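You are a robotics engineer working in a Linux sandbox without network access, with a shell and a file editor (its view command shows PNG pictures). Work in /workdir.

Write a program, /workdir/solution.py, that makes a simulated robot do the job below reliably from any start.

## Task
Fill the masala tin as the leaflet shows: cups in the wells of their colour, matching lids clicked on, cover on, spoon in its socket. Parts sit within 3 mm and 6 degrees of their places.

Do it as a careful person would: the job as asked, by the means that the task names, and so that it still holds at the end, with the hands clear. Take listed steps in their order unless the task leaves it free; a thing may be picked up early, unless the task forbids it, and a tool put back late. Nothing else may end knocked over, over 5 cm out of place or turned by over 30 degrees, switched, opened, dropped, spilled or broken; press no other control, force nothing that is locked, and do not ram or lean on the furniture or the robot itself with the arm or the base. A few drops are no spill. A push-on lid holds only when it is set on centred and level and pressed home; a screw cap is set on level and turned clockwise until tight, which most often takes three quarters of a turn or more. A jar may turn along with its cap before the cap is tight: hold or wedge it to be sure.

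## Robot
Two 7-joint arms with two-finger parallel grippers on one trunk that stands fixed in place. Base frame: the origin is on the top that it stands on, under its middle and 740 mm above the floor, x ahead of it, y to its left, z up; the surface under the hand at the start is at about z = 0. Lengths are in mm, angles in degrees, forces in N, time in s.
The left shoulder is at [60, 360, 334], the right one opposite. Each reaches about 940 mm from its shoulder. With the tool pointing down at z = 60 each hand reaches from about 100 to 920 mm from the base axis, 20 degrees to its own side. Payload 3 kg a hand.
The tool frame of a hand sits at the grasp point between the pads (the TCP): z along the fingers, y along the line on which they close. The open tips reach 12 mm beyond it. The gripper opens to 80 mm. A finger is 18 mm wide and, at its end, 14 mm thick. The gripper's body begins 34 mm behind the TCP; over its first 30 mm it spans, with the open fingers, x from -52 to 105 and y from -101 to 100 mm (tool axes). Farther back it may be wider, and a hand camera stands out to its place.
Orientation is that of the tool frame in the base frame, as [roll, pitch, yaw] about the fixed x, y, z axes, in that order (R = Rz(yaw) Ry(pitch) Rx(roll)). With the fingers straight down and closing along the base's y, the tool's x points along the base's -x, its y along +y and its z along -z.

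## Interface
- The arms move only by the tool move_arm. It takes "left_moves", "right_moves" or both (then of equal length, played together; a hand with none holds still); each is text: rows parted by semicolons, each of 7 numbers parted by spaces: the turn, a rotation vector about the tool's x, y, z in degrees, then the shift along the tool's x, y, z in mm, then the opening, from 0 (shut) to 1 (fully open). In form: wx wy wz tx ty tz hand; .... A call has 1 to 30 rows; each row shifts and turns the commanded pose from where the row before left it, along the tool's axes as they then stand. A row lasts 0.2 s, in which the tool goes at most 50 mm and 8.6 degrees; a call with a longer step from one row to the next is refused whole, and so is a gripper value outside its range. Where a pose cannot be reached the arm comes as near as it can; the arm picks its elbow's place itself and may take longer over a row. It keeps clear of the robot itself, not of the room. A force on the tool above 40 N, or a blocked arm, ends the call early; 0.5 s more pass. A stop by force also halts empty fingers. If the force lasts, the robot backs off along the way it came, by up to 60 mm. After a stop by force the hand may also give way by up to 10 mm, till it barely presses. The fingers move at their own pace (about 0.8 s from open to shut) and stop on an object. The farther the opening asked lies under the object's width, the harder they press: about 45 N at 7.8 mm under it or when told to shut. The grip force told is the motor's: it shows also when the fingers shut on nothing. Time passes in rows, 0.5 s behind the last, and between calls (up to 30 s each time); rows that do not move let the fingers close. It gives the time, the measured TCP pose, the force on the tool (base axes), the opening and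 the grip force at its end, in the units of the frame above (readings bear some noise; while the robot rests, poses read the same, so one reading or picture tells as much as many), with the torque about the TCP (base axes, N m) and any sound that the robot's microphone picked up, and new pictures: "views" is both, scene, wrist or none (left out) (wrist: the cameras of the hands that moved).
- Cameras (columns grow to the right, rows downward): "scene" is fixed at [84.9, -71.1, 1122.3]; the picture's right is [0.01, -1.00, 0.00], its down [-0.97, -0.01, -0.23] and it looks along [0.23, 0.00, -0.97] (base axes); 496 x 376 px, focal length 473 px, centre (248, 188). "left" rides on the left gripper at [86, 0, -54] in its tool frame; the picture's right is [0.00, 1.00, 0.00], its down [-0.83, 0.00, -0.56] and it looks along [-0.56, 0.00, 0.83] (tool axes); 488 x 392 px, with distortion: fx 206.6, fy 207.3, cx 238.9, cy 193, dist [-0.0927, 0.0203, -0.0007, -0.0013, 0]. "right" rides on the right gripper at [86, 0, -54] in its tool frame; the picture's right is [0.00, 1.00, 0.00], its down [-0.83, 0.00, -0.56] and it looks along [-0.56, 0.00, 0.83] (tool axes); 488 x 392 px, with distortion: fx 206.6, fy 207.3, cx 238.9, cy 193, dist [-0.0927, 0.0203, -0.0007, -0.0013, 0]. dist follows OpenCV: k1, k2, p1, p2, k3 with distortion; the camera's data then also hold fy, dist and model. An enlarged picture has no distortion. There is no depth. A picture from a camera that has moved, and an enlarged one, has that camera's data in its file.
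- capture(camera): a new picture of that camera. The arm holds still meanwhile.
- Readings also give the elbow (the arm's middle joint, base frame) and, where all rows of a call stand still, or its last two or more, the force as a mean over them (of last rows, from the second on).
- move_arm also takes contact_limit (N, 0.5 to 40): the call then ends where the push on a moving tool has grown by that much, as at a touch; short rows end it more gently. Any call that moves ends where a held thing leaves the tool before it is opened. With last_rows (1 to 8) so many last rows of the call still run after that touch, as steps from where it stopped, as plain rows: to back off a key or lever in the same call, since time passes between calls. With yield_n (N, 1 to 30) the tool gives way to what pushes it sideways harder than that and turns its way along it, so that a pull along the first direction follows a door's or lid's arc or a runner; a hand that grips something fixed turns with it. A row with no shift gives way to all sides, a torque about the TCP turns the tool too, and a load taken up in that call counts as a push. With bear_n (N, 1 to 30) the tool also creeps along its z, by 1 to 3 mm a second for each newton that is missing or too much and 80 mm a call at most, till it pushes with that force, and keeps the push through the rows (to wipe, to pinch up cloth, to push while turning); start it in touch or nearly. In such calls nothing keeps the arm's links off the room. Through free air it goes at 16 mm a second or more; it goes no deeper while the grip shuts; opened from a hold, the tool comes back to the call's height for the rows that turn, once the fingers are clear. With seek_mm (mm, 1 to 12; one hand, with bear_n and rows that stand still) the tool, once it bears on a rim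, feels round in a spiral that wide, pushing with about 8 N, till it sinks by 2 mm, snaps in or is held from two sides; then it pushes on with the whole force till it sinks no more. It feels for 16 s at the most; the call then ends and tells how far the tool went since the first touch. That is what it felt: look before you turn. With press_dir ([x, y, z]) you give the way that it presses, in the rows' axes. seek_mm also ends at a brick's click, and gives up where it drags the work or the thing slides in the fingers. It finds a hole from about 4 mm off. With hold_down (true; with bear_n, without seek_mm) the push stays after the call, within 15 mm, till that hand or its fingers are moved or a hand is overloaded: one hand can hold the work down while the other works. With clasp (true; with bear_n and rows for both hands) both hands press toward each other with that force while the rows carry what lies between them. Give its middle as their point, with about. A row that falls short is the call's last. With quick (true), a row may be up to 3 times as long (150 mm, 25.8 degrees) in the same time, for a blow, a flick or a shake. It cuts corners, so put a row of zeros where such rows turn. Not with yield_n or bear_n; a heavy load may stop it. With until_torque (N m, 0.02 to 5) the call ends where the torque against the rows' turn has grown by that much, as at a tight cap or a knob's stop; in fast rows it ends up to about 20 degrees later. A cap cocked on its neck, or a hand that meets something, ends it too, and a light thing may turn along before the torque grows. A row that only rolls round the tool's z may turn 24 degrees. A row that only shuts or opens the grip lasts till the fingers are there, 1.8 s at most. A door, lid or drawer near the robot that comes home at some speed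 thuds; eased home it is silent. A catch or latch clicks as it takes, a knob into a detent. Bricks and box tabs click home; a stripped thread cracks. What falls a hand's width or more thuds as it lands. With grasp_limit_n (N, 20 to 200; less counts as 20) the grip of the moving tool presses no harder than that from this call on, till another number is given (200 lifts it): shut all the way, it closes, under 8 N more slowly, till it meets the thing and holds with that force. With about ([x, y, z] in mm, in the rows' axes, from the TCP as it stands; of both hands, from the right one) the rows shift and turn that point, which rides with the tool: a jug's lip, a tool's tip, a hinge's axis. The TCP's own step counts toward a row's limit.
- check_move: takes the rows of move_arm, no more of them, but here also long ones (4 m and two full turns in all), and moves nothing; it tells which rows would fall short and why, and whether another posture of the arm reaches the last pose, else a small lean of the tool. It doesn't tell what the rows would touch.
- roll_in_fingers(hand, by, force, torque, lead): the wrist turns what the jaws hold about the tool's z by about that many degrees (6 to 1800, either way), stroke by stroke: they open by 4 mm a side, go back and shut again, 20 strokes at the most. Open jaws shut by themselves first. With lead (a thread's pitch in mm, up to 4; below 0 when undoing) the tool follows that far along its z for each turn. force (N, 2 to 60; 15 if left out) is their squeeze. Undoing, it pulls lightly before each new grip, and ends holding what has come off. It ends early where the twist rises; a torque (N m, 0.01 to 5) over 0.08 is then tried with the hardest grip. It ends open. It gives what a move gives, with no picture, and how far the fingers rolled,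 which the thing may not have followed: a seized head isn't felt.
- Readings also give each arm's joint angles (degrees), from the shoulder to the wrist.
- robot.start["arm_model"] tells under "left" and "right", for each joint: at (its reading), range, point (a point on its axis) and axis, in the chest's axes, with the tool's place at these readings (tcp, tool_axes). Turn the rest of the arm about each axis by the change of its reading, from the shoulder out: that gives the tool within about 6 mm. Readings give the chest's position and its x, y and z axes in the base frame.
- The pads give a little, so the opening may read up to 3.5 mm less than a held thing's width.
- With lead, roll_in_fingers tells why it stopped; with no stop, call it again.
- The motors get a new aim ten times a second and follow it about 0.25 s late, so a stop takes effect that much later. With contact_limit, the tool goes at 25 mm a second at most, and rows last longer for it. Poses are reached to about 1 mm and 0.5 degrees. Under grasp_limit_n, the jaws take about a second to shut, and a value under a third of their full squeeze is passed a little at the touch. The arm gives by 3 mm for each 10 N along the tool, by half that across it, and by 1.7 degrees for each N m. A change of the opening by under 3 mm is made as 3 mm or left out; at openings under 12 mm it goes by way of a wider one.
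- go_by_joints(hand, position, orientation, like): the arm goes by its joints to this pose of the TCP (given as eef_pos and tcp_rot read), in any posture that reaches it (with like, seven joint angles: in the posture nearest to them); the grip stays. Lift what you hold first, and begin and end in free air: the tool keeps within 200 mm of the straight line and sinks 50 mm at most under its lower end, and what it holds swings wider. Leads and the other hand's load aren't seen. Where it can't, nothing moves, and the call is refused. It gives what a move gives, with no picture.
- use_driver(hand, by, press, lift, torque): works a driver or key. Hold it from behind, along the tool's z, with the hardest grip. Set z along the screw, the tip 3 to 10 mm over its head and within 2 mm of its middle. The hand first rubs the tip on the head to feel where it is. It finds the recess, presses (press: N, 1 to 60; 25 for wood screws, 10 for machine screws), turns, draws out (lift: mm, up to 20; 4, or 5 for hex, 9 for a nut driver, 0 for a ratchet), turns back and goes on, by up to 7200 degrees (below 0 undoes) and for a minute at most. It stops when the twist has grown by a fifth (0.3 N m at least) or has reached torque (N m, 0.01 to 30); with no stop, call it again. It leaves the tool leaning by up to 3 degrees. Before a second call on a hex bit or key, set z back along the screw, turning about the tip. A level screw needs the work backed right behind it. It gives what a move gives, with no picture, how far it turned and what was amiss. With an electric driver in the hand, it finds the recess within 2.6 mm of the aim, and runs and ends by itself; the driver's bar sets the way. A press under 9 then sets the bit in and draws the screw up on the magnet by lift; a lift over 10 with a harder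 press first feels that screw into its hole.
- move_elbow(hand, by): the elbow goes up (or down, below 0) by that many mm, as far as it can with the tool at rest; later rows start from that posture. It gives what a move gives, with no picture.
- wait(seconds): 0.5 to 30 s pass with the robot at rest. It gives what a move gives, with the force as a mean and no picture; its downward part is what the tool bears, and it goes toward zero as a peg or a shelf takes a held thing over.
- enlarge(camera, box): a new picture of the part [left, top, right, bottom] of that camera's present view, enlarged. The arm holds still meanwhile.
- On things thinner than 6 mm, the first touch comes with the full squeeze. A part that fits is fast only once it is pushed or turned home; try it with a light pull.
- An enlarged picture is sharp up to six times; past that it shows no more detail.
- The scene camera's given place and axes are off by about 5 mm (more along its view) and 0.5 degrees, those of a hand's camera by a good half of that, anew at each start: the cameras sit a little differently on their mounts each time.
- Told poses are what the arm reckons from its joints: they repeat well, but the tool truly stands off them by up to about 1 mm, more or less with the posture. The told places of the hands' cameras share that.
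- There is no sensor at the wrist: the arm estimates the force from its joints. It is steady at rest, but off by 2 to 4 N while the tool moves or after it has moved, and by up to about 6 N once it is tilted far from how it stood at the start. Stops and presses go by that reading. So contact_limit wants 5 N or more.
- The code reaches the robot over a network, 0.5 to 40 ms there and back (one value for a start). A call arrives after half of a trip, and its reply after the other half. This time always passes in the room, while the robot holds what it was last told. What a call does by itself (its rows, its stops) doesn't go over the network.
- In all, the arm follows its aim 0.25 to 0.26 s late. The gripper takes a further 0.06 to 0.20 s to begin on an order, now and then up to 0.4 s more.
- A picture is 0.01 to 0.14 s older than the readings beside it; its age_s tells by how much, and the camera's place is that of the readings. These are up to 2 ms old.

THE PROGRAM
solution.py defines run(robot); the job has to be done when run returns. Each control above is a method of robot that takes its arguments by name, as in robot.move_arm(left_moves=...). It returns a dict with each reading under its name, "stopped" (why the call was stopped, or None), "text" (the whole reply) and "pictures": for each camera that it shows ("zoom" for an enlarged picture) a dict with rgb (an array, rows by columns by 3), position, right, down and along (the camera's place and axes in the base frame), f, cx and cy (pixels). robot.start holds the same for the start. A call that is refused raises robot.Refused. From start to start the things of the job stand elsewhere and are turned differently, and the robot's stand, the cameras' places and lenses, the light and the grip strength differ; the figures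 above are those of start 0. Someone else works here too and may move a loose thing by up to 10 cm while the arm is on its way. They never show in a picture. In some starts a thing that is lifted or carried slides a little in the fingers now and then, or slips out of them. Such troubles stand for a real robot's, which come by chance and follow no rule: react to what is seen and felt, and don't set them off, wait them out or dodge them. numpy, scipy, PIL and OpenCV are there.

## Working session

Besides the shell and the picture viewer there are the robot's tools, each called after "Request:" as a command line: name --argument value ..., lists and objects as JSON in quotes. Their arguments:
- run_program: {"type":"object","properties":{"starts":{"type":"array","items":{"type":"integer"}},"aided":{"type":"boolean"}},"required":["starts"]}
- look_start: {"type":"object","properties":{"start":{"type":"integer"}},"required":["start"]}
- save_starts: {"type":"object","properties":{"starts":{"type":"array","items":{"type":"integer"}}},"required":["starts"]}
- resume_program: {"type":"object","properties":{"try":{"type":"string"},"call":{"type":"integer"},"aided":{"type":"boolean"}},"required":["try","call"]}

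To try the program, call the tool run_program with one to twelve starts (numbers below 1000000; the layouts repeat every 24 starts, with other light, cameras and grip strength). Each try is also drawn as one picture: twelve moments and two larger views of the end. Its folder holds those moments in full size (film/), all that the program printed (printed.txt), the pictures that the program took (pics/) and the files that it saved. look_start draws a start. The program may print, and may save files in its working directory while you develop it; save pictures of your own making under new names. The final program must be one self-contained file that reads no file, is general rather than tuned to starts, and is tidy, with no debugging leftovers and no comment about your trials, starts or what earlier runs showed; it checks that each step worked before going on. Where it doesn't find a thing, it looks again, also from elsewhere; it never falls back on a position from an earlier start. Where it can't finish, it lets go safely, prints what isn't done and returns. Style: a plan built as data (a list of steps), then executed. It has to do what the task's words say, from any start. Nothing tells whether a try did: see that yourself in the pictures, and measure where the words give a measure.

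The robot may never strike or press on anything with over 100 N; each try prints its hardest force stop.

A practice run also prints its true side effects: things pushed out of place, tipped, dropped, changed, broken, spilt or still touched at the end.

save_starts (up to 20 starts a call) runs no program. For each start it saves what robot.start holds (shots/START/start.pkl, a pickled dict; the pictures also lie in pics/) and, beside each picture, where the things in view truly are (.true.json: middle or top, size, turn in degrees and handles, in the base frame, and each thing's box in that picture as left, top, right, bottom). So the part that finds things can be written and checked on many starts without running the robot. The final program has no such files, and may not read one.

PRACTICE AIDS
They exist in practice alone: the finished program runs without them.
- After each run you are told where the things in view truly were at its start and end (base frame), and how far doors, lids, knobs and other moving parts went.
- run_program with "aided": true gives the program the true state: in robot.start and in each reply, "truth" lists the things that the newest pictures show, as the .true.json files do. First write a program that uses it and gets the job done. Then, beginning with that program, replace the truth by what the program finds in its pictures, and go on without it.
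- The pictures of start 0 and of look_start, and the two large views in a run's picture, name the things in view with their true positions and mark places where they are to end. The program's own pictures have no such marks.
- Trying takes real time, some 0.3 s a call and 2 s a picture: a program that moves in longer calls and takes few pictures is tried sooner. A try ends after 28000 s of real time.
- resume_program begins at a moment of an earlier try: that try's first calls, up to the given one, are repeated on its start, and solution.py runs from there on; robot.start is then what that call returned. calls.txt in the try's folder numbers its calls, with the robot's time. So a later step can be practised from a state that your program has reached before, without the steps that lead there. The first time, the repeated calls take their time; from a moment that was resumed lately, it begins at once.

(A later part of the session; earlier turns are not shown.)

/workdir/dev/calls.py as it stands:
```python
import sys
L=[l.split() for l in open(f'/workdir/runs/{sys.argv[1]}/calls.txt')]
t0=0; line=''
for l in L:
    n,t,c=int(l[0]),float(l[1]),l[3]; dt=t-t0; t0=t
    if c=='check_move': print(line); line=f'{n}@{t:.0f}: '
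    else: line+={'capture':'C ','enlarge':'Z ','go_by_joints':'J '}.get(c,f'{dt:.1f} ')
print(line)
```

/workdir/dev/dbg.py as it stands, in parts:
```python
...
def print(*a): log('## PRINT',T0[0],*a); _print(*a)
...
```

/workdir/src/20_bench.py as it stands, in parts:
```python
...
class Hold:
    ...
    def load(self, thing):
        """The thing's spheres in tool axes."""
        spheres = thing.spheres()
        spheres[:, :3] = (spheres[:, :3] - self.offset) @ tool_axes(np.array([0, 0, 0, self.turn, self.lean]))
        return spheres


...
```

View /workdir/runs/063_start238/film.png

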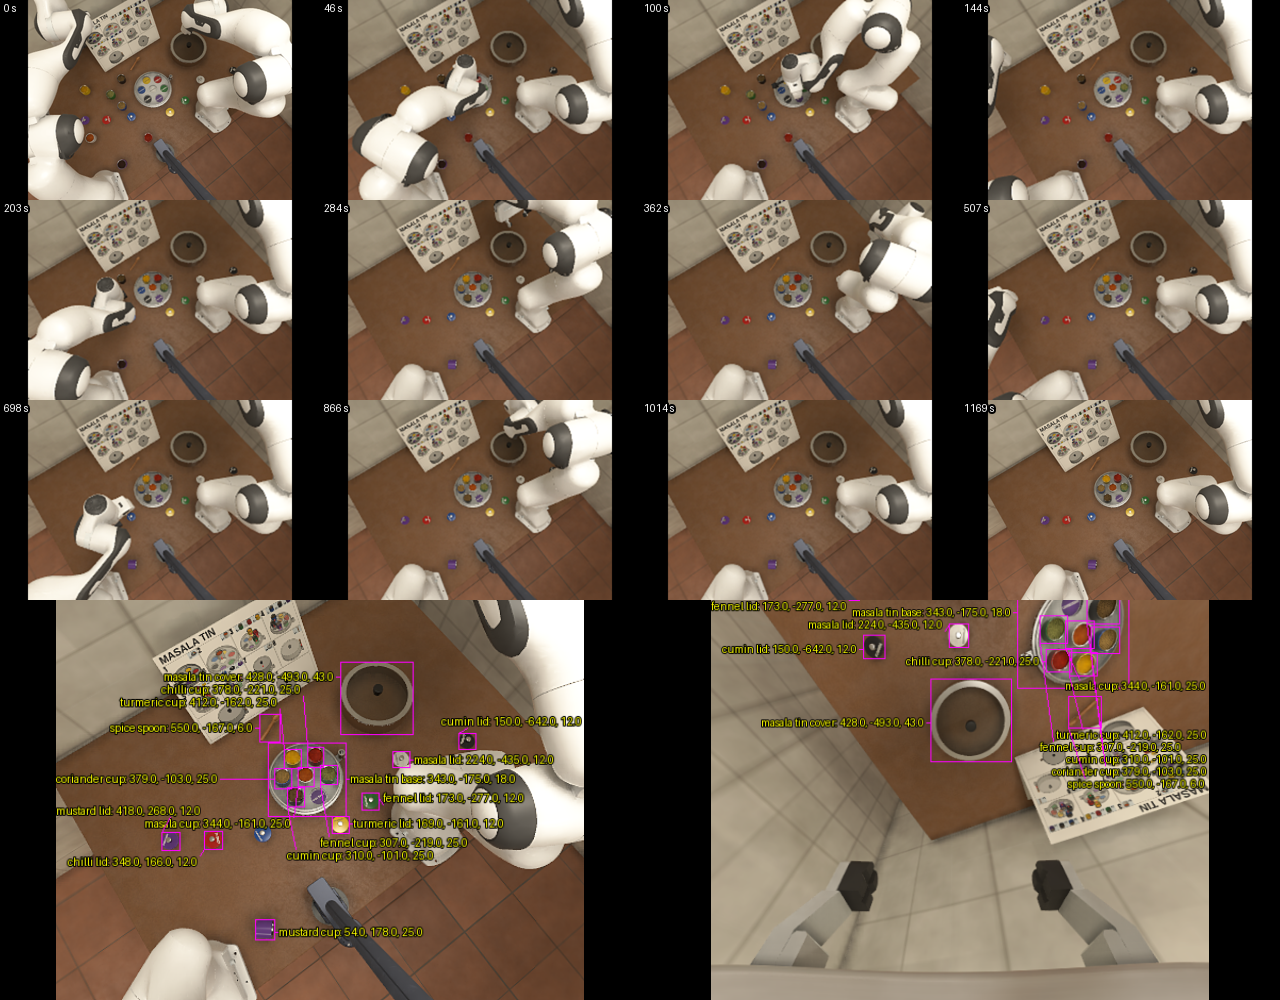

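```bash
cd /workdir; cat src/60_eyes.py
```

```text
# ------------------------------------------------------------- finding things

# Level edges by which each kind of thing is first picked out on a chart.
MARKS = {
    "tin": np.vstack([circle((RIM_RADIUS + RIM_BORE) / 2, RIM_TOP, spacing=1), circle(WELL_RADIUS, WELL_TOP, spacing=0.5)]),
    "cover": np.vstack([circle(radius, COVER_TOP, spacing=1) for radius in (COVER_WINDOW, COVER_RADIUS - 1)]),
    "cup": circle(CUP_LIP, CUP_HEIGHT, spacing=1),
    "lid": np.vstack([circle(LID_RADIUS, LID_TOP - 2, spacing=1), circle(LID_KNOB, LID_HEIGHT, spacing=1)]),
}
MARKS["closed tin"] = MARKS["cover"] + (0, 0, TIN_LEDGE, 0, 0, 0)
# The spoon is picked out by its shape: a patch of points round it, and which of them lie on it.
SPOON_PATCH = np.array(list(product(np.arange(HANDLE_END - 13, BOWL_END + 13, CELL), np.arange(-21, 22, CELL))))
SPOON_SHAPE = 1.0 * ((np.abs(SPOON_PATCH[:, 1]) < np.interp(SPOON_PATCH[:, 0], *TAPER, left=0, right=0))
                     | (length((SPOON_PATCH - (BOWL_MIDDLE, 0)) / (BOWL_LENGTH, BOWL_WIDTH)) < 0.5))
PLAIN, SURE, DOUBTFUL, GONE = 0.7, 0.45, 0.35, 0.25      # for a Sight's score
OFF_COLOUR, OTHER_COLOUR = 0.36, 0.6      # for its misfit, on the bare table and among reflections


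def look_alikes(kind, place):
    """Other places at which a thing shows many of the same edges: the spoon end for end, the tin a well further on."""
    if kind == "spoon":
        return [place + (*(BOWL_END + HANDLE_END) * unit(place[3]), 0, 180, 0)]
    return [place + (*WELL_RING * unit(place[3] + turn), 0, 0, 0) for turn in range(30, 360, 60) if kind == "tin"]


def credit(fit, thing):
    """Of two fits that are alike, the nearer and more upright one is likelier; but an upright lid fits far better, by its knob."""
    slant, away = fit.resting[4], length((fit.place - thing.place)[:2])
    return fit.score - fit.misfit(thing) / 4 - (slant + away) / 3000 + 0.14 * (thing.kind == "lid" and slant > LYING)


class Eyes:
    """Takes pictures with the hands' cameras, and keeps the bench up to date from them."""

    def __init__(self, arms, bench):
        self.arms, self.bench = arms, bench

    def look(self, arm, box=None):
        reply = arm.call("capture", camera=arm.side) if box is None else arm.call("enlarge", camera=arm.side, box=box)
        picture = reply["pictures"][arm.side if box is None else "zoom"]
        pads = [(x, side * (arm.width / 2 + y), z, 6) for side, x, y, z in product((-1, 1), (-5, 5), (6, 13), (7.5, 0, -7))]
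        hand = np.vstack([hand_spheres(arm.width), pads])
        hand[:, :3] = hand[:, :3] @ arm.axes.T + arm.measured[:3]
        spheres = [POST_FOOT, POST_POLE, hand]
        for each in self.arms:
            links, grip = each.chain.spheres(each.joints[None], each.width)
            spheres += [links[0]] if each is arm else [links[0], grip[0]]
        spheres = np.vstack(spheres)
        view = View(picture, arm, spheres[length(spheres[:, :3] - picture["position"]) > spheres[:, 3] + 15])
        for each in self.arms:
            if each.held:
                each.held.place = each.hold.place(each.measured)
        if box is None:
            view.balance(self.bench.tubes(), None)
        return view

    def look_closely(self, arm, point, zoom=2.2):
        """A picture, and an enlarged one about this point."""
        wide = self.look(arm)
        half = wide.size / (2 * zoom)
        middle = np.clip(wide.project(point), half, wide.size - half)
        close = self.look(arm, [int(edge) for edge in np.r_[middle - half, middle + half]])
        close.tone -= wide.cast
        return [wide, close]

    def shape(self, thing):
        return "closed tin" if thing.kind == "tin" and self.bench.things["cover"].home else thing.kind

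    def sight(self, views, thing, place=None, shape=None):
        place = thing.place if place is None else place
        bench = self.bench.with_tin(place) if thing.kind == "tin" else self.bench
        return Sight(views, shape or self.shape(thing), place, bench.tubes(bench.things[thing.name]), bench.leaflet)

    def find_leaflet(self, views):
        """It hides a strip of the table as wide as itself."""
        bare, half = Chart(views).bareness(), LEAFLET_WIDTH / 2
        points = np.array(list(product(np.arange(-half - 29, half + 30, CELL), np.arange(-59, 30, CELL))))
        hidden = (np.abs(points[:, 0]) < half) & (points[:, 1] < 0)
        weights = np.where(hidden, -0.5 / hidden.sum(), 0.5 / (~hidden).sum())
        found = peaks(lambda heading: correlate(bare, points @ [unit(heading), unit(heading + 90)], weights),
                      np.arange(60, 120, 1.5), 0.5, 1)
        if not found:
            raise Trouble("the leaflet wasn't seen")
        self.bench.leaflet = Leaflet(found[0][:2], found[0][3], half + 8)

    def candidates(self, views, thing, most):
        """Sights of what may be a thing of this kind on the table, away from the known things."""
        chart, spoon = Chart(views, self.bench.tubes(thing), self.bench.leaflet), thing.kind == "spoon"
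        if spoon:
            warmth = chart.warmth(HANDLE_RADIUS)
            places = peaks(lambda heading: likeness(warmth, SPOON_PATCH @ [unit(heading), unit(heading + 90)], SPOON_SHAPE),
                           range(0, 360, 8), 0.6, most)
        else:
            places = peaks(lambda heading: chart.scores(MARKS[self.shape(thing)], heading),
                           (0 if thing.place is None else thing.place[3],), 0.25, most)
        for place in places:
            sight = self.sight(views, thing, raised(place, HANDLE_RADIUS * spoon))
            turn = {"spoon": 8, "tin": 30}.get(thing.kind, 0)
            sight = self.sight(views, thing, sight.search((7, 7, 0, turn, 0)).place).refine((5, 5, 0, turn, 0))
            if sight.share > 0.55 and sight.score > (DOUBTFUL if spoon else SURE) and self.is_free(thing, sight.place):
                yield sight

    def is_free(self, thing, place):
        """No thing that is known takes up this place."""
        x, y, _, radius, _ = np.array(Thing(thing.kind, place=place).columns()).T
        return not any(np.any(np.hypot(x - there[0], y - there[1]) < radius + there[3] - 12)
                       for other in self.bench.trusted(thing) for there in other.columns() if there[4] > place[2] + 8)

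    def find(self, views, kinds=("cover", "tin", "cup", "lid", "spoon")):
        """Give each lost thing that these views show its place."""
        for kind in kinds:
            lost = [thing for thing in self.bench.lost() if thing.kind == kind]
            if not lost:
                continue
            sights = list(self.candidates(views, lost[0], len(lost) + 9))
            misfits = np.array([[sight.misfit(thing) for sight in sights] for thing in lost])
            for i, j in zip(*linear_sum_assignment(np.minimum(misfits, 0.6) - [sight.score for sight in sights])):
                if misfits[i, j] < OFF_COLOUR:
                    self.bench.put(lost[i], sights[j].place)

    def guesses(self, views, thing):
        """Where a fallen thing may be: where its level edges show at some height; for a cup on its side, its colour."""
        hiding, top = (self.bench.tubes(thing), self.bench.leaflet), KINDS[thing.kind].top
        chart = Chart(views, *hiding)
        upright = [raised(place, z + top) for z in range(0, 64, 9) for place in
                   peaks(lambda heading: chart.scores(MARKS[thing.kind] + (0, 0, z, 0, 0, 0), heading), (0,), 0.12, 12)]
        lying = [np.r_[place[:2] + top / 2 * unit(heading), z, 85 * unit(heading + 90)]
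                 for z in (CUP_RADIUS, CUP_RADIUS + 12) if thing.kind == "cup"
                 for place in peaks(lambda heading: chart.tint(z + 10, PAINTS[thing.spice][0]), (0,), 0.2, 4)
                 for heading in range(0, 360, 30)]
        for places, most in ((upright, 6), (lying, 5)):
            slants = [Slant(views, thing.kind, place, *hiding) for place in places if self.is_likely(thing, place)]
            chosen = []
            for slant in sorted(slants, key=lambda slant: slant.misfit(thing) - slant.match(slant.place, 6)):
                if len(chosen) < most and all(length((slant.place - other)[:3]) > 14 for other in chosen):
                    chosen.append(slant.place)
                    yield slant

    def is_likely(self, thing, top):
        """A fallen thing with its top here would be near where it fell, and wouldn't be just another one."""
        others = [raised(other.place, KINDS[other.kind].top) for other in self.bench.trusted(thing) if other.kind == thing.kind]
        return length((top - thing.place)[:2]) < 260 and all(length((top - other)[:3] * (1, 1, 0.6)) > 14 for other in others)

    def is_possible(self, thing, place):
        """At this place a round thing would be sunk neither in the table nor in another thing."""
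        kind, axis = KINDS[thing.kind], thing_axes(place)[:, 2]
        lowest = place[2] + min(0, kind.top * axis[2]) - kind.columns[0][2] * length(axis[:2])
        waist = place[:3] + kind.waist * axis
        return lowest > -7 and not any(bore <= length(waist[:2] - (x, y)) < radius - 5 and waist[2] < top - 3
                                       for x, y, bore, radius, _, top in self.bench.tubes(thing))

    def find_fallen(self, views, thing):
        """Look for a round thing that may lie askew or on others; tells whether it was found."""
        fits = []
        for guess in self.guesses(views, thing):
            fit = guess.settled(views, (9, 9, 8, 25, 25), (4, 4, 4, 10, 10))
            if length(fit.place[3:]) < 15:
                level = Slant(views, thing.kind, fit.place * (1, 1, 1, 0, 0), *guess.hiding)
                level = level.settled(views, (4, 4, 6, 0, 0), (3, 3, 3, 0, 0))
                fit = level if level.score > fit.score - 0.04 else fit
            else:
                fit = max(fit, fit.settled(views, (6, 6, 6, 18, 18), (4, 4, 4, 10, 10)), key=lambda fit: fit.score)
            fits += [fit, fit.reversed(views)] if thing.spice and fit.score > DOUBTFUL else [fit]
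        fits = [fit for fit in fits if fit.share > 0.5 and fit.score > SURE and fit.misfit(thing) < OTHER_COLOUR
                and self.is_likely(thing, fit.place) and self.is_possible(thing, fit.resting)]
        if fits:
            self.bench.put(thing, max(fits, key=lambda fit: credit(fit, thing)).resting)
        return bool(fits)

    def calibrate(self, views):
        """Seen from several sides the tin has to stand in one place, which tells how the cameras are mounted."""
        tin = self.bench.tin
        sights = {view: self.sight([view], tin).search((9, 9, 9, 4, 0)).refine((10, 10, 10, 5, 0)) for view in views}
        good = [view for view in views if sights[view].score > DOUBTFUL]
        while len(good) >= 3:
            # The unknowns are each camera's shift, which is drawn toward zero, and the tin's x and y.
            rates = np.vstack([np.hstack([-view.axes.T * (view.arm is arm) for arm in self.arms] + [np.eye(3, 2)]) for view in good])
            seen = np.hstack([sights[view].place[:3] for view in good])
            solution = np.linalg.lstsq(np.vstack([rates, 0.1 * np.eye(6, 8)]), np.r_[seen, np.zeros(6)], rcond=None)[0]
            errors = length((rates @ solution - seen).reshape(-1, 3))
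            if errors.max() < 2.5:
                for arm, shift in zip(self.arms, solution[:6].reshape(2, 3)):
                    arm.mount = arm.mount + shift
                self.bench.put(tin, np.r_[solution[6:], 0, np.median([sights[view].place[3] for view in good]), 0])
                return
            del good[errors.argmax()]
        tin.lost = True
        raise Trouble("the tin isn't where it was")

    def find_socket(self, views):
        """The wells repeat every sixth of a turn; the socket tells which way the tin faces."""
        tin = self.bench.tin
        self.bench.put(tin, max(turned(tin.place, tin.place[3] + np.arange(0, 360, 60)),
                                key=lambda place: self.sight(views, tin, place, "socket").search((3, 3, 0, 0, 0)).score))

    def read_wells(self, views):
        """Tell each spice's well by the colour of its label."""
        tin, label = self.bench.tin.place, np.vstack([ring(radius, WELL_FLOOR, 12) for radius in (8, 14)])
        tones = [np.median(np.vstack([view.tones(tin[:3] + (label + (*well, 0)) @ thing_axes(tin).T) for view in views]), 0)
                 for well in WELLS]
        gaps = [[tone_gap(tone, paints[0]) for tone in tones] for paints in PAINTS.values()]
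        self.bench.wells = dict(zip(PAINTS, WELLS[linear_sum_assignment(gaps)[1]]))

    def confirm(self, views, thing, span=8):
        """Look for a thing about where it should be, and note its exact place; tells whether it is there."""
        turn = {"spoon": 8, "tin": 4}.get(thing.kind, 0)
        sight = self.sight(views, thing).search((span, span, 0, turn, 0)).refine((5, 5, 0, turn, 0))
        thing.lost = sight.score < (DOUBTFUL if turn else SURE) or sight.misfit(thing) > OTHER_COLOUR
        for place in look_alikes(thing.kind, sight.place) if sight.score < PLAIN else ():
            thing.lost |= self.sight(views, thing, place).search((span, span, 0, turn, 0)).score > sight.score
        if not thing.lost:
            self.bench.put(thing, sight.place)
        return not thing.lost

    def review(self, views, target):
        """Make sure of a thing that is to be taken, and of the loose things in plain view round it."""
        self.confirm(views, target)
        eye = views[0].eye
        for thing in self.bench.known(target):
            sight, away = self.sight(views, thing), length(thing.place[:2] - eye[:2])
            if thing.home or away > 350:
                continue
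            if thing.kind in ("tin", "cover"):
                thing.lost |= sight.share > 0.3 and sight.search((8, 8, 0, 0, 0)).score < GONE
            elif length((thing.place - target.place)[:2]) < 170 and away < 1.2 * eye[2] and sight.share > 0.85:
                self.confirm(views, thing)
        if self.bench.lost():
            raise Trouble(f"not where it was: {', '.join(thing.name for thing in self.bench.lost())}")

    def in_hand(self, views, arm):
        """See how the thing sits in the fingers: as it was taken, unless it has clearly slid down. Tells if it is face down."""
        thing = arm.held
        depth = any(view.arm is not arm for view in views)          # with both cameras on it, its height shows too
        end_on = thing.kind == "spoon" and not depth
        sight = max((Sight(views, thing.kind, thing.place, flipped=flipped).search((3, 3 + depth, 4 * depth, 0, 0))
                     .refine((2.5, 2.5, 2.5 if depth else 0.7, 0, 0.7)) for flipped in {False, thing.kind == "spoon"}),
                    key=lambda sight: sight.score - 0.04 * sight.flipped)
        if not end_on:
            half = max(0, KINDS[thing.kind].columns[-1][3] + FINGERTIPS - arm.hold.offset[2]) / 2      # of the way out of the grip
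            slid = Sight(views, thing.kind, raised(thing.place, 2 - half), flipped=sight.flipped).search((8, 8, half + 2, 0, 14))
            slid = Sight(views, thing.kind, slid.place, flipped=sight.flipped).refine((3, 3, 3, 0, 4))
            sight = slid if slid.score > max(sight.score, DOUBTFUL) + 0.18 else sight
        if sight.score < GONE:
            raise Trouble(f"the {thing.name} sits badly in the fingers")
        if end_on:      # along its line of sight the camera tells no better than was known, so go halfway
            ahead = unit(thing.place[3])
            sight.place[:2] -= ahead * (ahead @ (sight.place - thing.place)[:2]) / 2
        thing.place = sight.place
        arm.hold = arm.hold.between(thing.place, arm.measured)
        return sight.flipped
```

```bash
cd /workdir; ls dev | tr '\n' ' '; echo; sed -n 177,198p runs/063_start238/calls.txt | tr '\n' ';'; echo; ls runs/063_start238/pics | grep png | sed -n 55,75p | tr '\n' ' '; echo; cat src/55_chart.py | sed -n 1,60p
```

```text
aid.py aims.pkl blocked.py c1.py c2.py c3.py c4.py c5.py c6.py c7.py calls.py d1.py d2.py d3.py d4.py d5.py d6.py d7.py d8.py dbg.py drop.py drop2.py ds.py e.py e1.py e2.py e3.py e4.py e40.py e41.py e42.py e5.py e6.py e7.py e8.py ed.py endpics.py endpics2.py f0.py f1.py f2.py f3.py f5.py f6.py f7.py fall.pkl fall_lids.pkl flip.py g1.pkl g1.py g2.py g3.py k1.py k2.py k3.py k4.py k5.py k6.py k7.py k8.py lay.py lg.sh m2.py m3.py mk.sh mont.py mp.py mpics.py p1.py p2.py p3.py p4.py p5.py p6.py p7.py p8.py p9.py peck.py py q1.py q10.py q2.py q3.py q4.py q5.py q6.py q7.py q8.py q9.py roll.py s1.py s10.py s2.py s3.py s4.py s5.py s6.py s7.py s8.py s9.py snaps.py solution_035.py solution_038.py solution_042.py solution_046.py solution_063.py t1.py t2.py t3.py t4.py unused.py vb.py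 vb2.py vlib.py x1.py x2.py x3.py xlib.py 
177 257.8 s check_move;178 258.5 s move_arm;179 261.8 s move_arm;180 261.8 s capture;181 263.6 s move_arm;182 265.0 s move_arm;183 266.2 s move_arm;184 267.3 s move_arm;185 268.4 s move_arm;186 269.8 s move_arm;187 271.8 s go_by_joints;188 271.9 s capture;189 273.4 s go_by_joints;190 273.4 s capture;191 275.3 s go_by_joints;192 275.4 s capture;193 277.7 s go_by_joints;194 280.0 s go_by_joints;195 280.0 s capture;196 281.6 s go_by_joints;197 281.6 s capture;198 284.3 s go_by_joints;
204_zoom.png 208_left.png 217_left.png 219_left.png 221_left.png 224_right.png 226_right.png 229_right.png 232_left.png 234_left.png 237_left.png 239_left.png 242_right.png 245_right.png 247_right.png 249_right.png 253_left.png 255_left.png 257_left.png 259_left.png 262_right.png 
# ------------------------------------------------------ the table from above

CELL = 2.0
CHART = np.stack(np.meshgrid(np.arange(-60, 740, CELL), np.arange(-700, 700, CELL), indexing="ij"), -1)
STEEPEST = 1.9                       # how far out a camera is heeded, for each mm of its height


def stamp(points, values):
    """A kernel with these values at these points (mm from its middle)."""
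    reach = int(np.abs(points).max() / CELL) + 3
    kernel = np.zeros((2 * reach + 1, 2 * reach + 1), np.float32)
    np.add.at(kernel, tuple(np.rint(points / CELL).astype(int).T + reach), values)
    return cv2.GaussianBlur(kernel, (0, 0), 0.5)


def correlate(image, points, values):
    return cv2.filter2D(image, -1, stamp(points, values), borderType=cv2.BORDER_CONSTANT)


def likeness(image, points, values):
    """How closely the image follows these values at these points from each cell, up to 1."""
    values = (values - values.mean()) / values.std()
    mean, square, common = (correlate(*pair) / len(points) for pair in (
        (image, points, 1), (image ** 2, points, 1), (image, points, values)))
    return common / np.sqrt(np.maximum(square - mean ** 2, 0) + 0.015 ** 2)


class Chart:
    """What some views show together on level planes; an edge that lies in a plane falls on the same cells in all."""

    def __init__(self, views, tubes=(), leaflet=None):
        self.views, self.tubes, self.leaflet = views, tubes, leaflet
        self.levels = {}

    def layers(self, z):
        """For each view, its tones on this plane and where it sees the plane."""
        coarse = at_height(CHART[2::5, 2::5], z)
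        for view in self.views:
            seen = length(coarse[..., :2] - view.eye[:2]) < STEEPEST * (view.eye[2] - z)
            seen[seen] = view.sees(coarse[seen], self.tubes, self.leaflet)
            seen = cv2.resize(seen.astype(np.float32), None, fx=5, fy=5) > 0.7
            pixels = np.zeros(CHART.shape, np.float32)
            near = maximum_filter(seen, 9)
            pixels[near] = view.project(at_height(CHART[near], z))
            yield sample(view.tone, pixels), seen

    def level(self, z):
        """The views' mean edge field on this plane, and where any of them sees it."""
        if z not in self.levels:
            total, count = np.zeros(CHART.shape, np.float32), np.zeros(CHART.shape[:2], np.float32)
            for tones, seen in self.layers(z):
                total += edge_field(tones, 1.0) * seen[..., None]
                count += seen
            self.levels[z] = total / np.maximum(count, 1)[..., None], np.minimum(count, 1)
        return self.levels[z]

    def bareness(self):
        """1 where some view shows the bare table's colour, -1 where none does, 0 where none looks."""
        bare = np.full(CHART.shape[:2], -1, np.float32)
        for tones, seen in self.layers(0):
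```

View /workdir/v/end2.png

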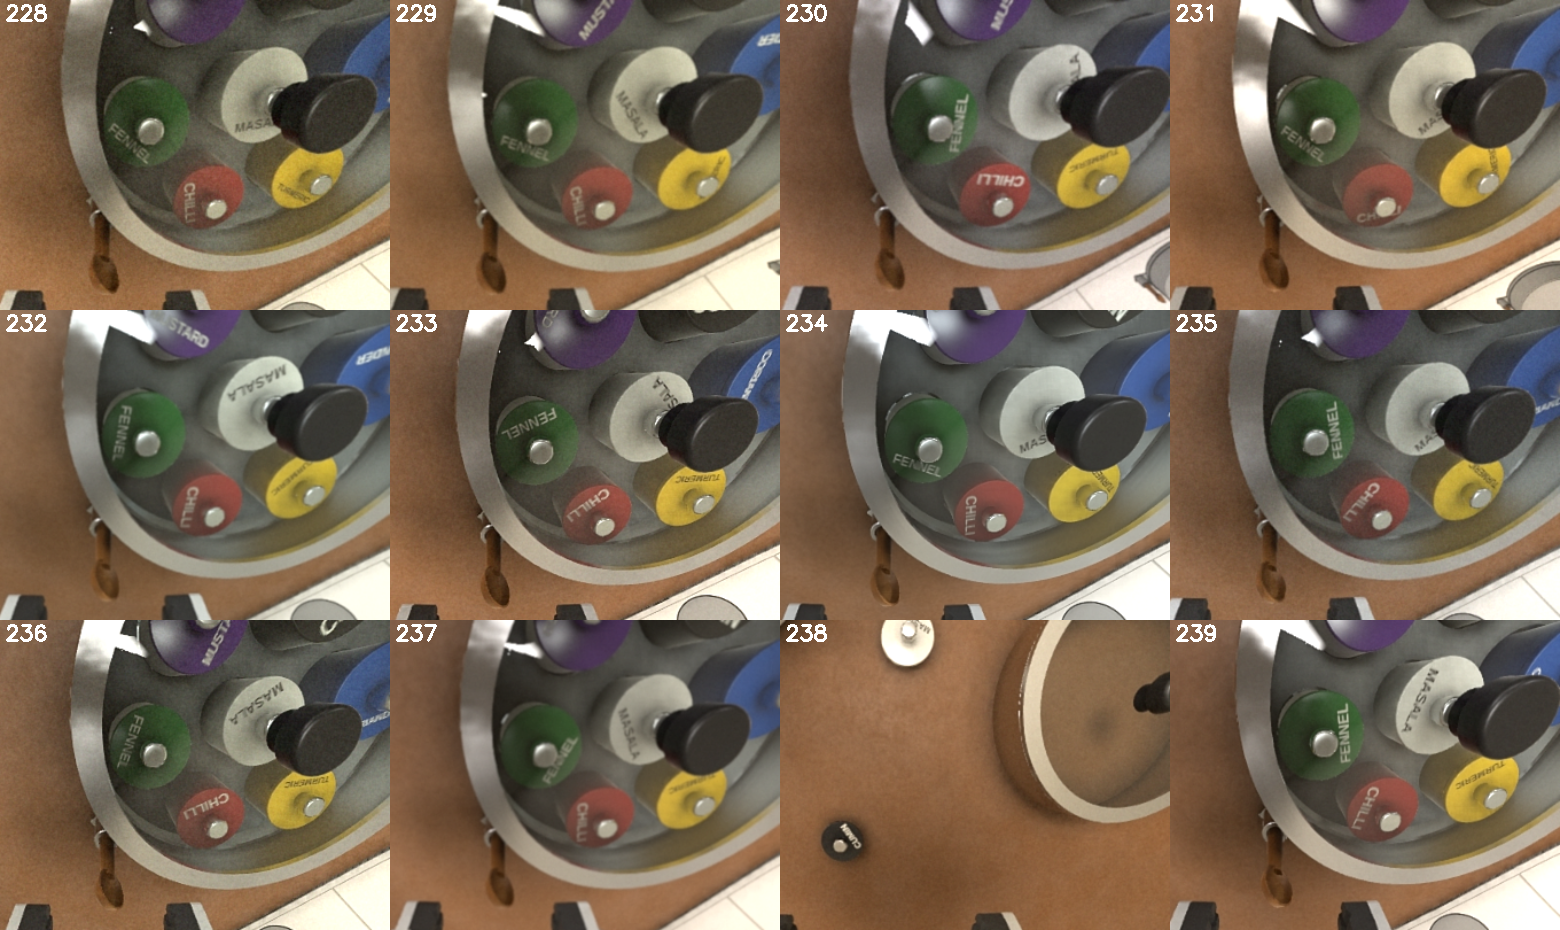

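```bash
cd /workdir; python3 - <<'E'
import json,cv2,numpy as np,glob
d='runs/063_start238/pics/'
fs=['208_left','217_left','219_left','221_left','224_right','226_right','229_right','232_left','234_left']
ims=[]
for f in fs:
    m=cv2.imread(d+f+'.png'); j=json.load(open(d+f+'.json'))
    print(f,np.round(j.get('position',0)).tolist(),np.round(j.get('along',0),2).tolist())
    cv2.putText(m,f,(5,20),0,.6,(255,255,255),2); ims.append(m)
cv2.imwrite('v/a.png',np.vstack([np.hstack(ims[i:i+3]) for i in (0,3,6)]))
E
sed -n 60,140p src/55_chart.py
```

```text
208_left [94.0, 197.0, 153.0] [-0.1, 0.34, -0.94]
217_left [323.0, 129.0, 393.0] [0.56, 0.0, -0.83]
219_left [367.0, 130.0, 432.0] [0.01, -0.0, -1.0]
221_left [367.0, 481.0, 432.0] [0.01, -0.0, -1.0]
224_right [324.0, -130.0, 394.0] [0.56, 0.0, -0.83]
226_right [369.0, -129.0, 434.0] [0.0, -0.01, -1.0]
229_right [369.0, -480.0, 434.0] [0.0, 0.0, -1.0]
232_left [336.0, 99.0, 314.0] [-0.56, 0.0, -0.83]
234_left [336.0, 600.0, 314.0] [-0.56, -0.0, -0.83]
        for tones, seen in self.layers(0):
            tinge = length(tones - tones.mean(-1, keepdims=True))
            bare = np.where(seen, np.maximum(bare, np.exp(-(tinge / 0.15) ** 2)), bare)
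        return np.where(bare < 0, 0, 2 * bare - 1).astype(np.float32)

    def warmth(self, z):
        """How much redder and less blue each cell is than those round it; wood stands out of the table by that."""
        total, count = np.zeros((2, *CHART.shape[:2]), np.float32)
        for tones, seen in self.layers(z):
            warmth, seen = tones[..., 0] - tones[..., 2], seen.astype(np.float32)
            round_it = cv2.blur(warmth * seen, (41, 41)) / (cv2.blur(seen, (41, 41)) + 1e-6)
            total += np.clip(warmth - round_it, -0.2, 0.2) * seen
            count += seen
        return total / np.maximum(count, 1)

    def tint(self, z, tone):
        """How nearly the cells round each have this tone in all the views, up to 1."""
        total, count = np.zeros((2, *CHART.shape[:2]), np.float32)
        for tones, seen in self.layers(z):
            total += np.exp(-(tone_gap(tones, tone) / 0.35) ** 2) * seen
            count += seen
        return cv2.GaussianBlur(total / np.maximum(count, 2), (0, 0), 12 / CELL)

    def scores(self, edges, heading):
        """How well level edges match when they are laid at each cell."""
        points, tangents = placed(edges, thing_axes(np.array([0, 0, 0, heading, 0.0])), np.zeros(3))
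        total = seen = 0
        for z in np.unique(edges[:, 2]):
            field, shown = self.level(z)
            at = points[edges[:, 2] == z, :2]
            angles = 2 * (bearing(tangents[edges[:, 2] == z]) + 90)
            total += correlate(field[..., 1], at, unit(angles)[:, 1]) - correlate(field[..., 0], at, unit(angles)[:, 0])
            seen += correlate(shown, at, 1)
        return total / np.maximum(seen, 0.7 * len(edges))


def peaks(scores, headings, least, most):
    """The places at which scores(heading) is highest, the best first."""
    best, facing = np.zeros((2, *CHART.shape[:2]))
    for heading in headings:
        score = scores(heading)
        facing[score > best] = heading
        best = np.maximum(best, score)
    cells = map(tuple, np.argwhere((best == maximum_filter(best, 13)) & (best > least)))
    return [np.r_[CHART[cell], 0, facing[cell], 0] for cell in sorted(cells, key=lambda cell: -best[cell])[:most]]
```

View /workdir/v/a.png

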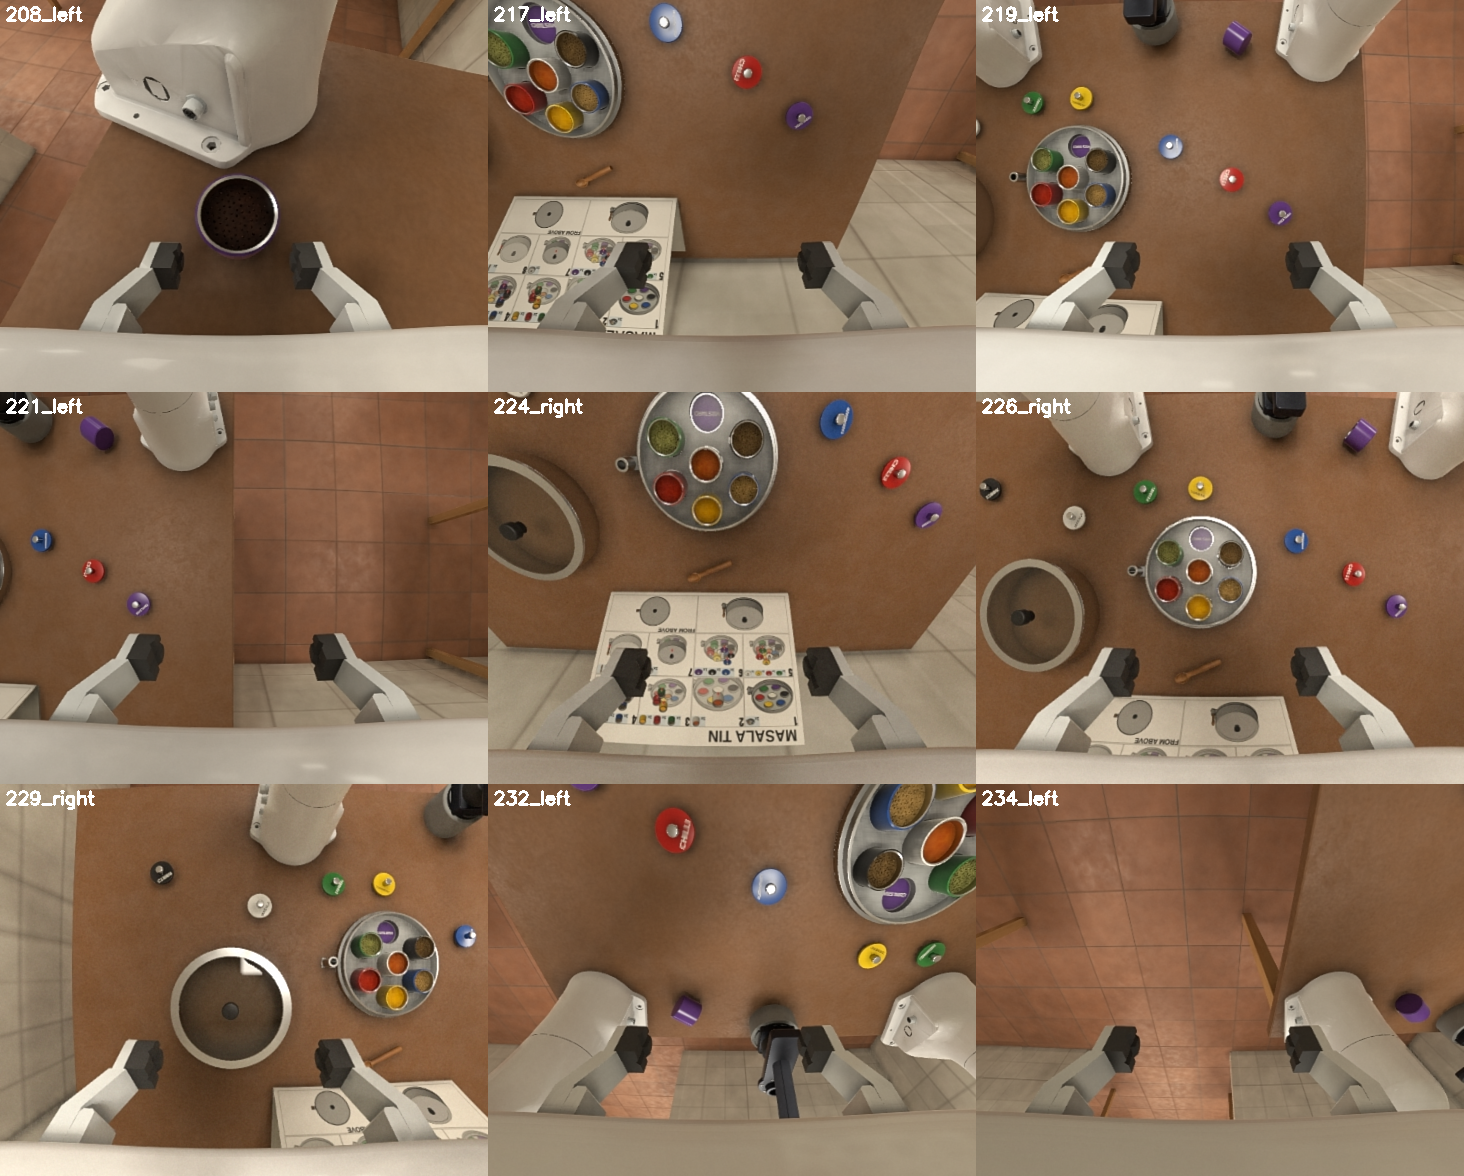

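```bash
cd /workdir; python3 dev/calls.py 063_start239 | sed -n 3,14p | cut -c1-330; ls runs/063_start239/film | tr '\n' ' '; sed -n 1,200p src/50_view.py | grep -n "class \|def " ; grep -n "class Slant" -A75 src/50_view.py
```

```text
57@114: 0.7 2.4 C 1.8 1.4 1.1 1.8 C Z 1.2 2.5 0.9 1.7 0.9 1.3 C J 1.7 J J C Z 
80@142: 0.7 2.4 C 1.8 1.4 1.1 2.5 C Z 1.3 3.3 0.7 1.4 2.1 1.4 1.3 C J J 0.7 J J C Z 
105@177: 0.7 2.3 C 1.8 1.4 1.1 1.8 1.1 1.7 J J J C J C J C J C J C J C J C J C 30.9 J C Z 
137@288: 0.7 2.4 C 1.2 1.1 J C J C J C J C J 1.1 J J C Z 
157@350: 0.7 2.5 C 1.2 J J J C J C J C J C 30.9 J C Z 
176@409: 0.7 2.6 C 1.8 1.7 0.9 2.6 2.3 3.5 1.5 1.3 1.5 J J C Z 1.3 J C J C J C J C 30.9 J C Z 
206@481: 0.7 2.6 C 1.7 1.7 1.2 1.1 2.7 3.5 1.4 1.5 0.9 J C J C J C J C J J J C Z 
232@554: 0.7 2.6 C 1.8 1.4 0.9 6.5 3.8 1.3 3.6 1.4 1.4 J J C J C J C J C 29.6 J J J C J C J C J C J J 0.9 J J C Z 
272@685: 0.7 2.5 C 1.2 J J J J C J C J C J C 31.2 J C Z 
292@741: 0.7 2.5 C 1.2 0.9 J C J C J C J C 30.9 J C Z 
310@792: 0.7 2.7 C 1.8 1.4 1.1 2.1 2.3 3.5 1.0 1.4 1.5 J C Z 
326@814: 0.7 2.4 C 1.2 1.1 J C J C J C J C 30.9 J C Z 
00_0s.png 01_47s.png 02_88s.png 03_128s.png 04_162s.png 05_285s.png 06_406s.png 07_627s.png 08_862s.png 09_1231s.png 10_1439s.png 11_1630s.png 7:class View:
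10:    def __init__(self, picture, arm, spheres):
23:    def eye(self):
26:    def project(self, points):
38:    def normals(self, points, tangents):
44:    def scale(self, point):
48:    def sees(self, points, tubes=(), leaflet=None):
68:    def edginess(self, pixels, normals, blur):
75:    def nearest_edges(self, pixels, normals, reach):
85:    def tones(self, points, tubes=(), leaflet=None):
90:    def balance(self, tubes, leaflet):
98:def sample(image, pixels):
103:def edge_field(tone, blur):
111:def circle(radius, z, centre=(0, 0), spacing=3.0):
117:def line(first, last, spacing=3.0):
123:def flanks(radius, first, last, eye):
135:def halves(radius, z, eye, centre=(0, 0), spacing=3.0):
142:def bowl_edge(long, wide, spacing):
149:def outline_of(kind, eye):
183:def patches_of(thing, eye):
199:def tone_gap(seen, expected):
287:class Slant(Sight):
288-    """A Sight of a round thing that may lean any way: its numbers are the middle of its top and two angles of lean."""
289-
290-    def frame(self, places):
291-        leans = at_height(places[..., 3:], 0)
292-        axes = Rotation.from_rotvec(leans.reshape(-1, 3), degrees=True).as_matrix().reshape(*leans.shape, 3)
293-        axes = axes * (FLIP if self.flipped else 1)
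294-        return axes, places[..., :3] - KINDS[self.kind].top * axes[..., 2]
295-
296-    def settled(self, views, span, spread):
297-        """The best fit within this span, with the edges that show from there."""
298-        return Slant(views, self.kind, copy(self).search(span).place, *self.hiding, self.flipped).refine(spread)
299-
300-    def reversed(self, views):
301-        """The best fit of the same shape with its ends swapped."""
302-        (axes, origin), kind = self.frame(self.place), KINDS[self.kind]
303-        top = origin + (2 * kind.waist - kind.top) * axes[:, 2]
304-        guess = Slant(views, self.kind, np.r_[top, self.place[3:]], *self.hiding, flipped=True)
305-        return guess.settled(views, (5, 5, 5, 6, 6), (4, 4, 4, 10, 10))
306-
307-    @property
308-    def resting(self):
309-        """The thing's place in the usual terms."""
310-        axes, origin = self.frame(self.place)
311-        slant = np.degrees(np.arccos(axes[2, 2]))
312-        return np.r_[origin, bearing(axes[:2, 2]), slant] if slant else np.r_[origin[:2], origin[2] * (origin[2] > 3), 0, 0]
313-
314-
```

View /workdir/runs/063_start239/film.png

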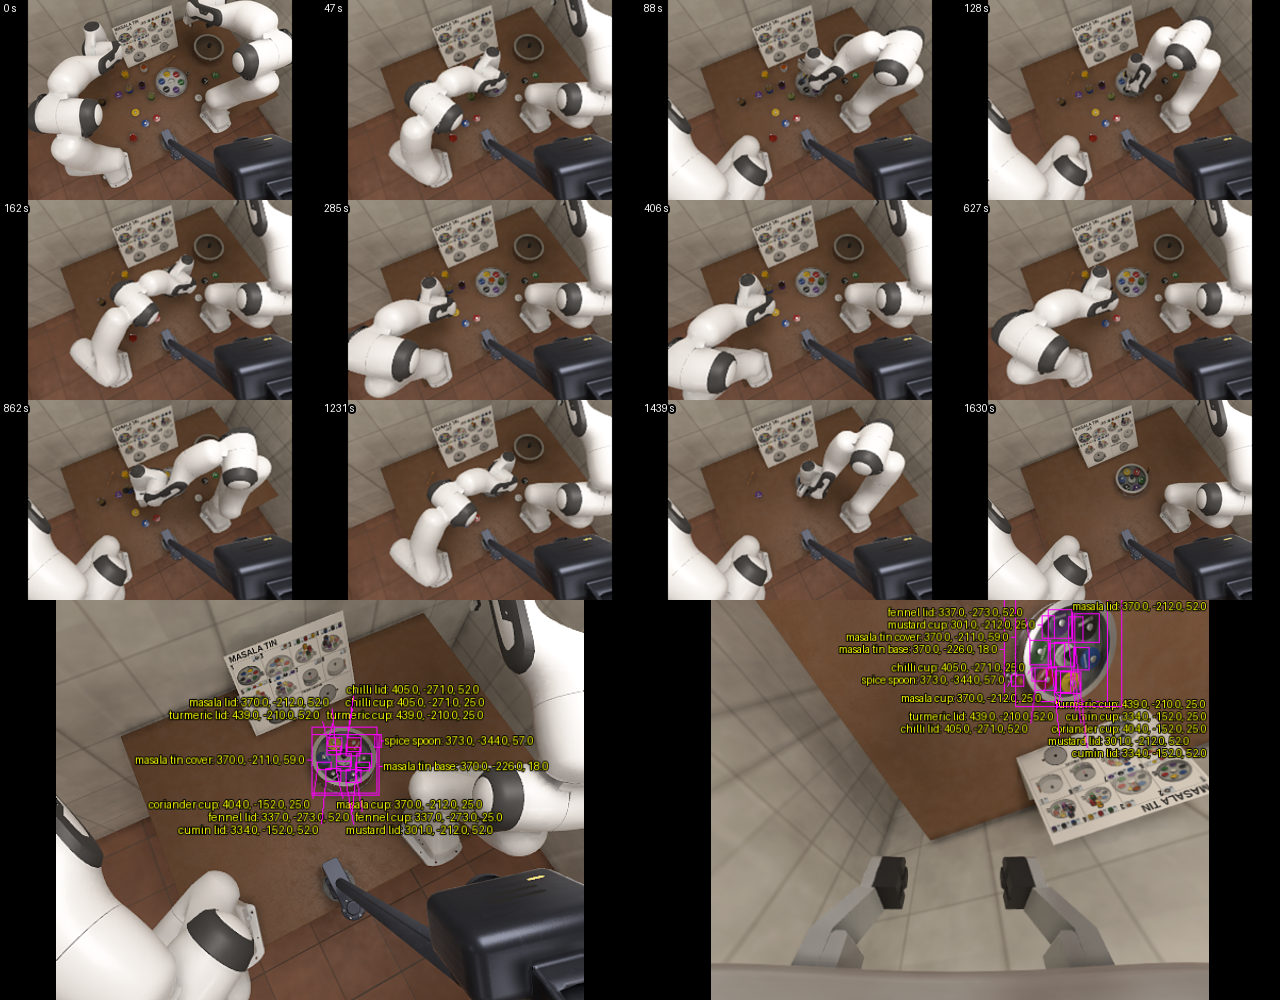

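```bash
cd /workdir; python3 - <<'E'
import json,cv2,numpy as np,glob,os
d='runs/063_start239/pics/'
L=[l.split() for l in open('runs/063_start239/calls.txt')]
pics=sorted(glob.glob(d+'*.png'),key=lambda f:int(os.path.basename(f).split('_')[0]))
shots=[l for l in L if l[3] in('capture','enlarge')]
pics=[p for p in pics if not os.path.basename(p).startswith('000')]
print(len(pics),len(shots))
ims=[]
for i,(p,l) in enumerate(zip(pics,shots)):
    n=int(l[0])
    if 130<n<380 and (l[3]=='enlarge' or shots[i-1][3]=='enlarge' and n-int(shots[i-1][0])==4):
        m=cv2.resize(cv2.imread(p),(305,245)); cv2.putText(m,f'{n} {l[1]}',(5,20),0,.6,(255,255,255),2); ims.append(m)
ims=ims[:25]; ims+=[np.zeros_like(ims[0])]*(25-len(ims))
cv2.imwrite('v/a.png',np.vstack([np.hstack(ims[i:i+5]) for i in range(0,25,5)]))
E
```

```text
234 234
```

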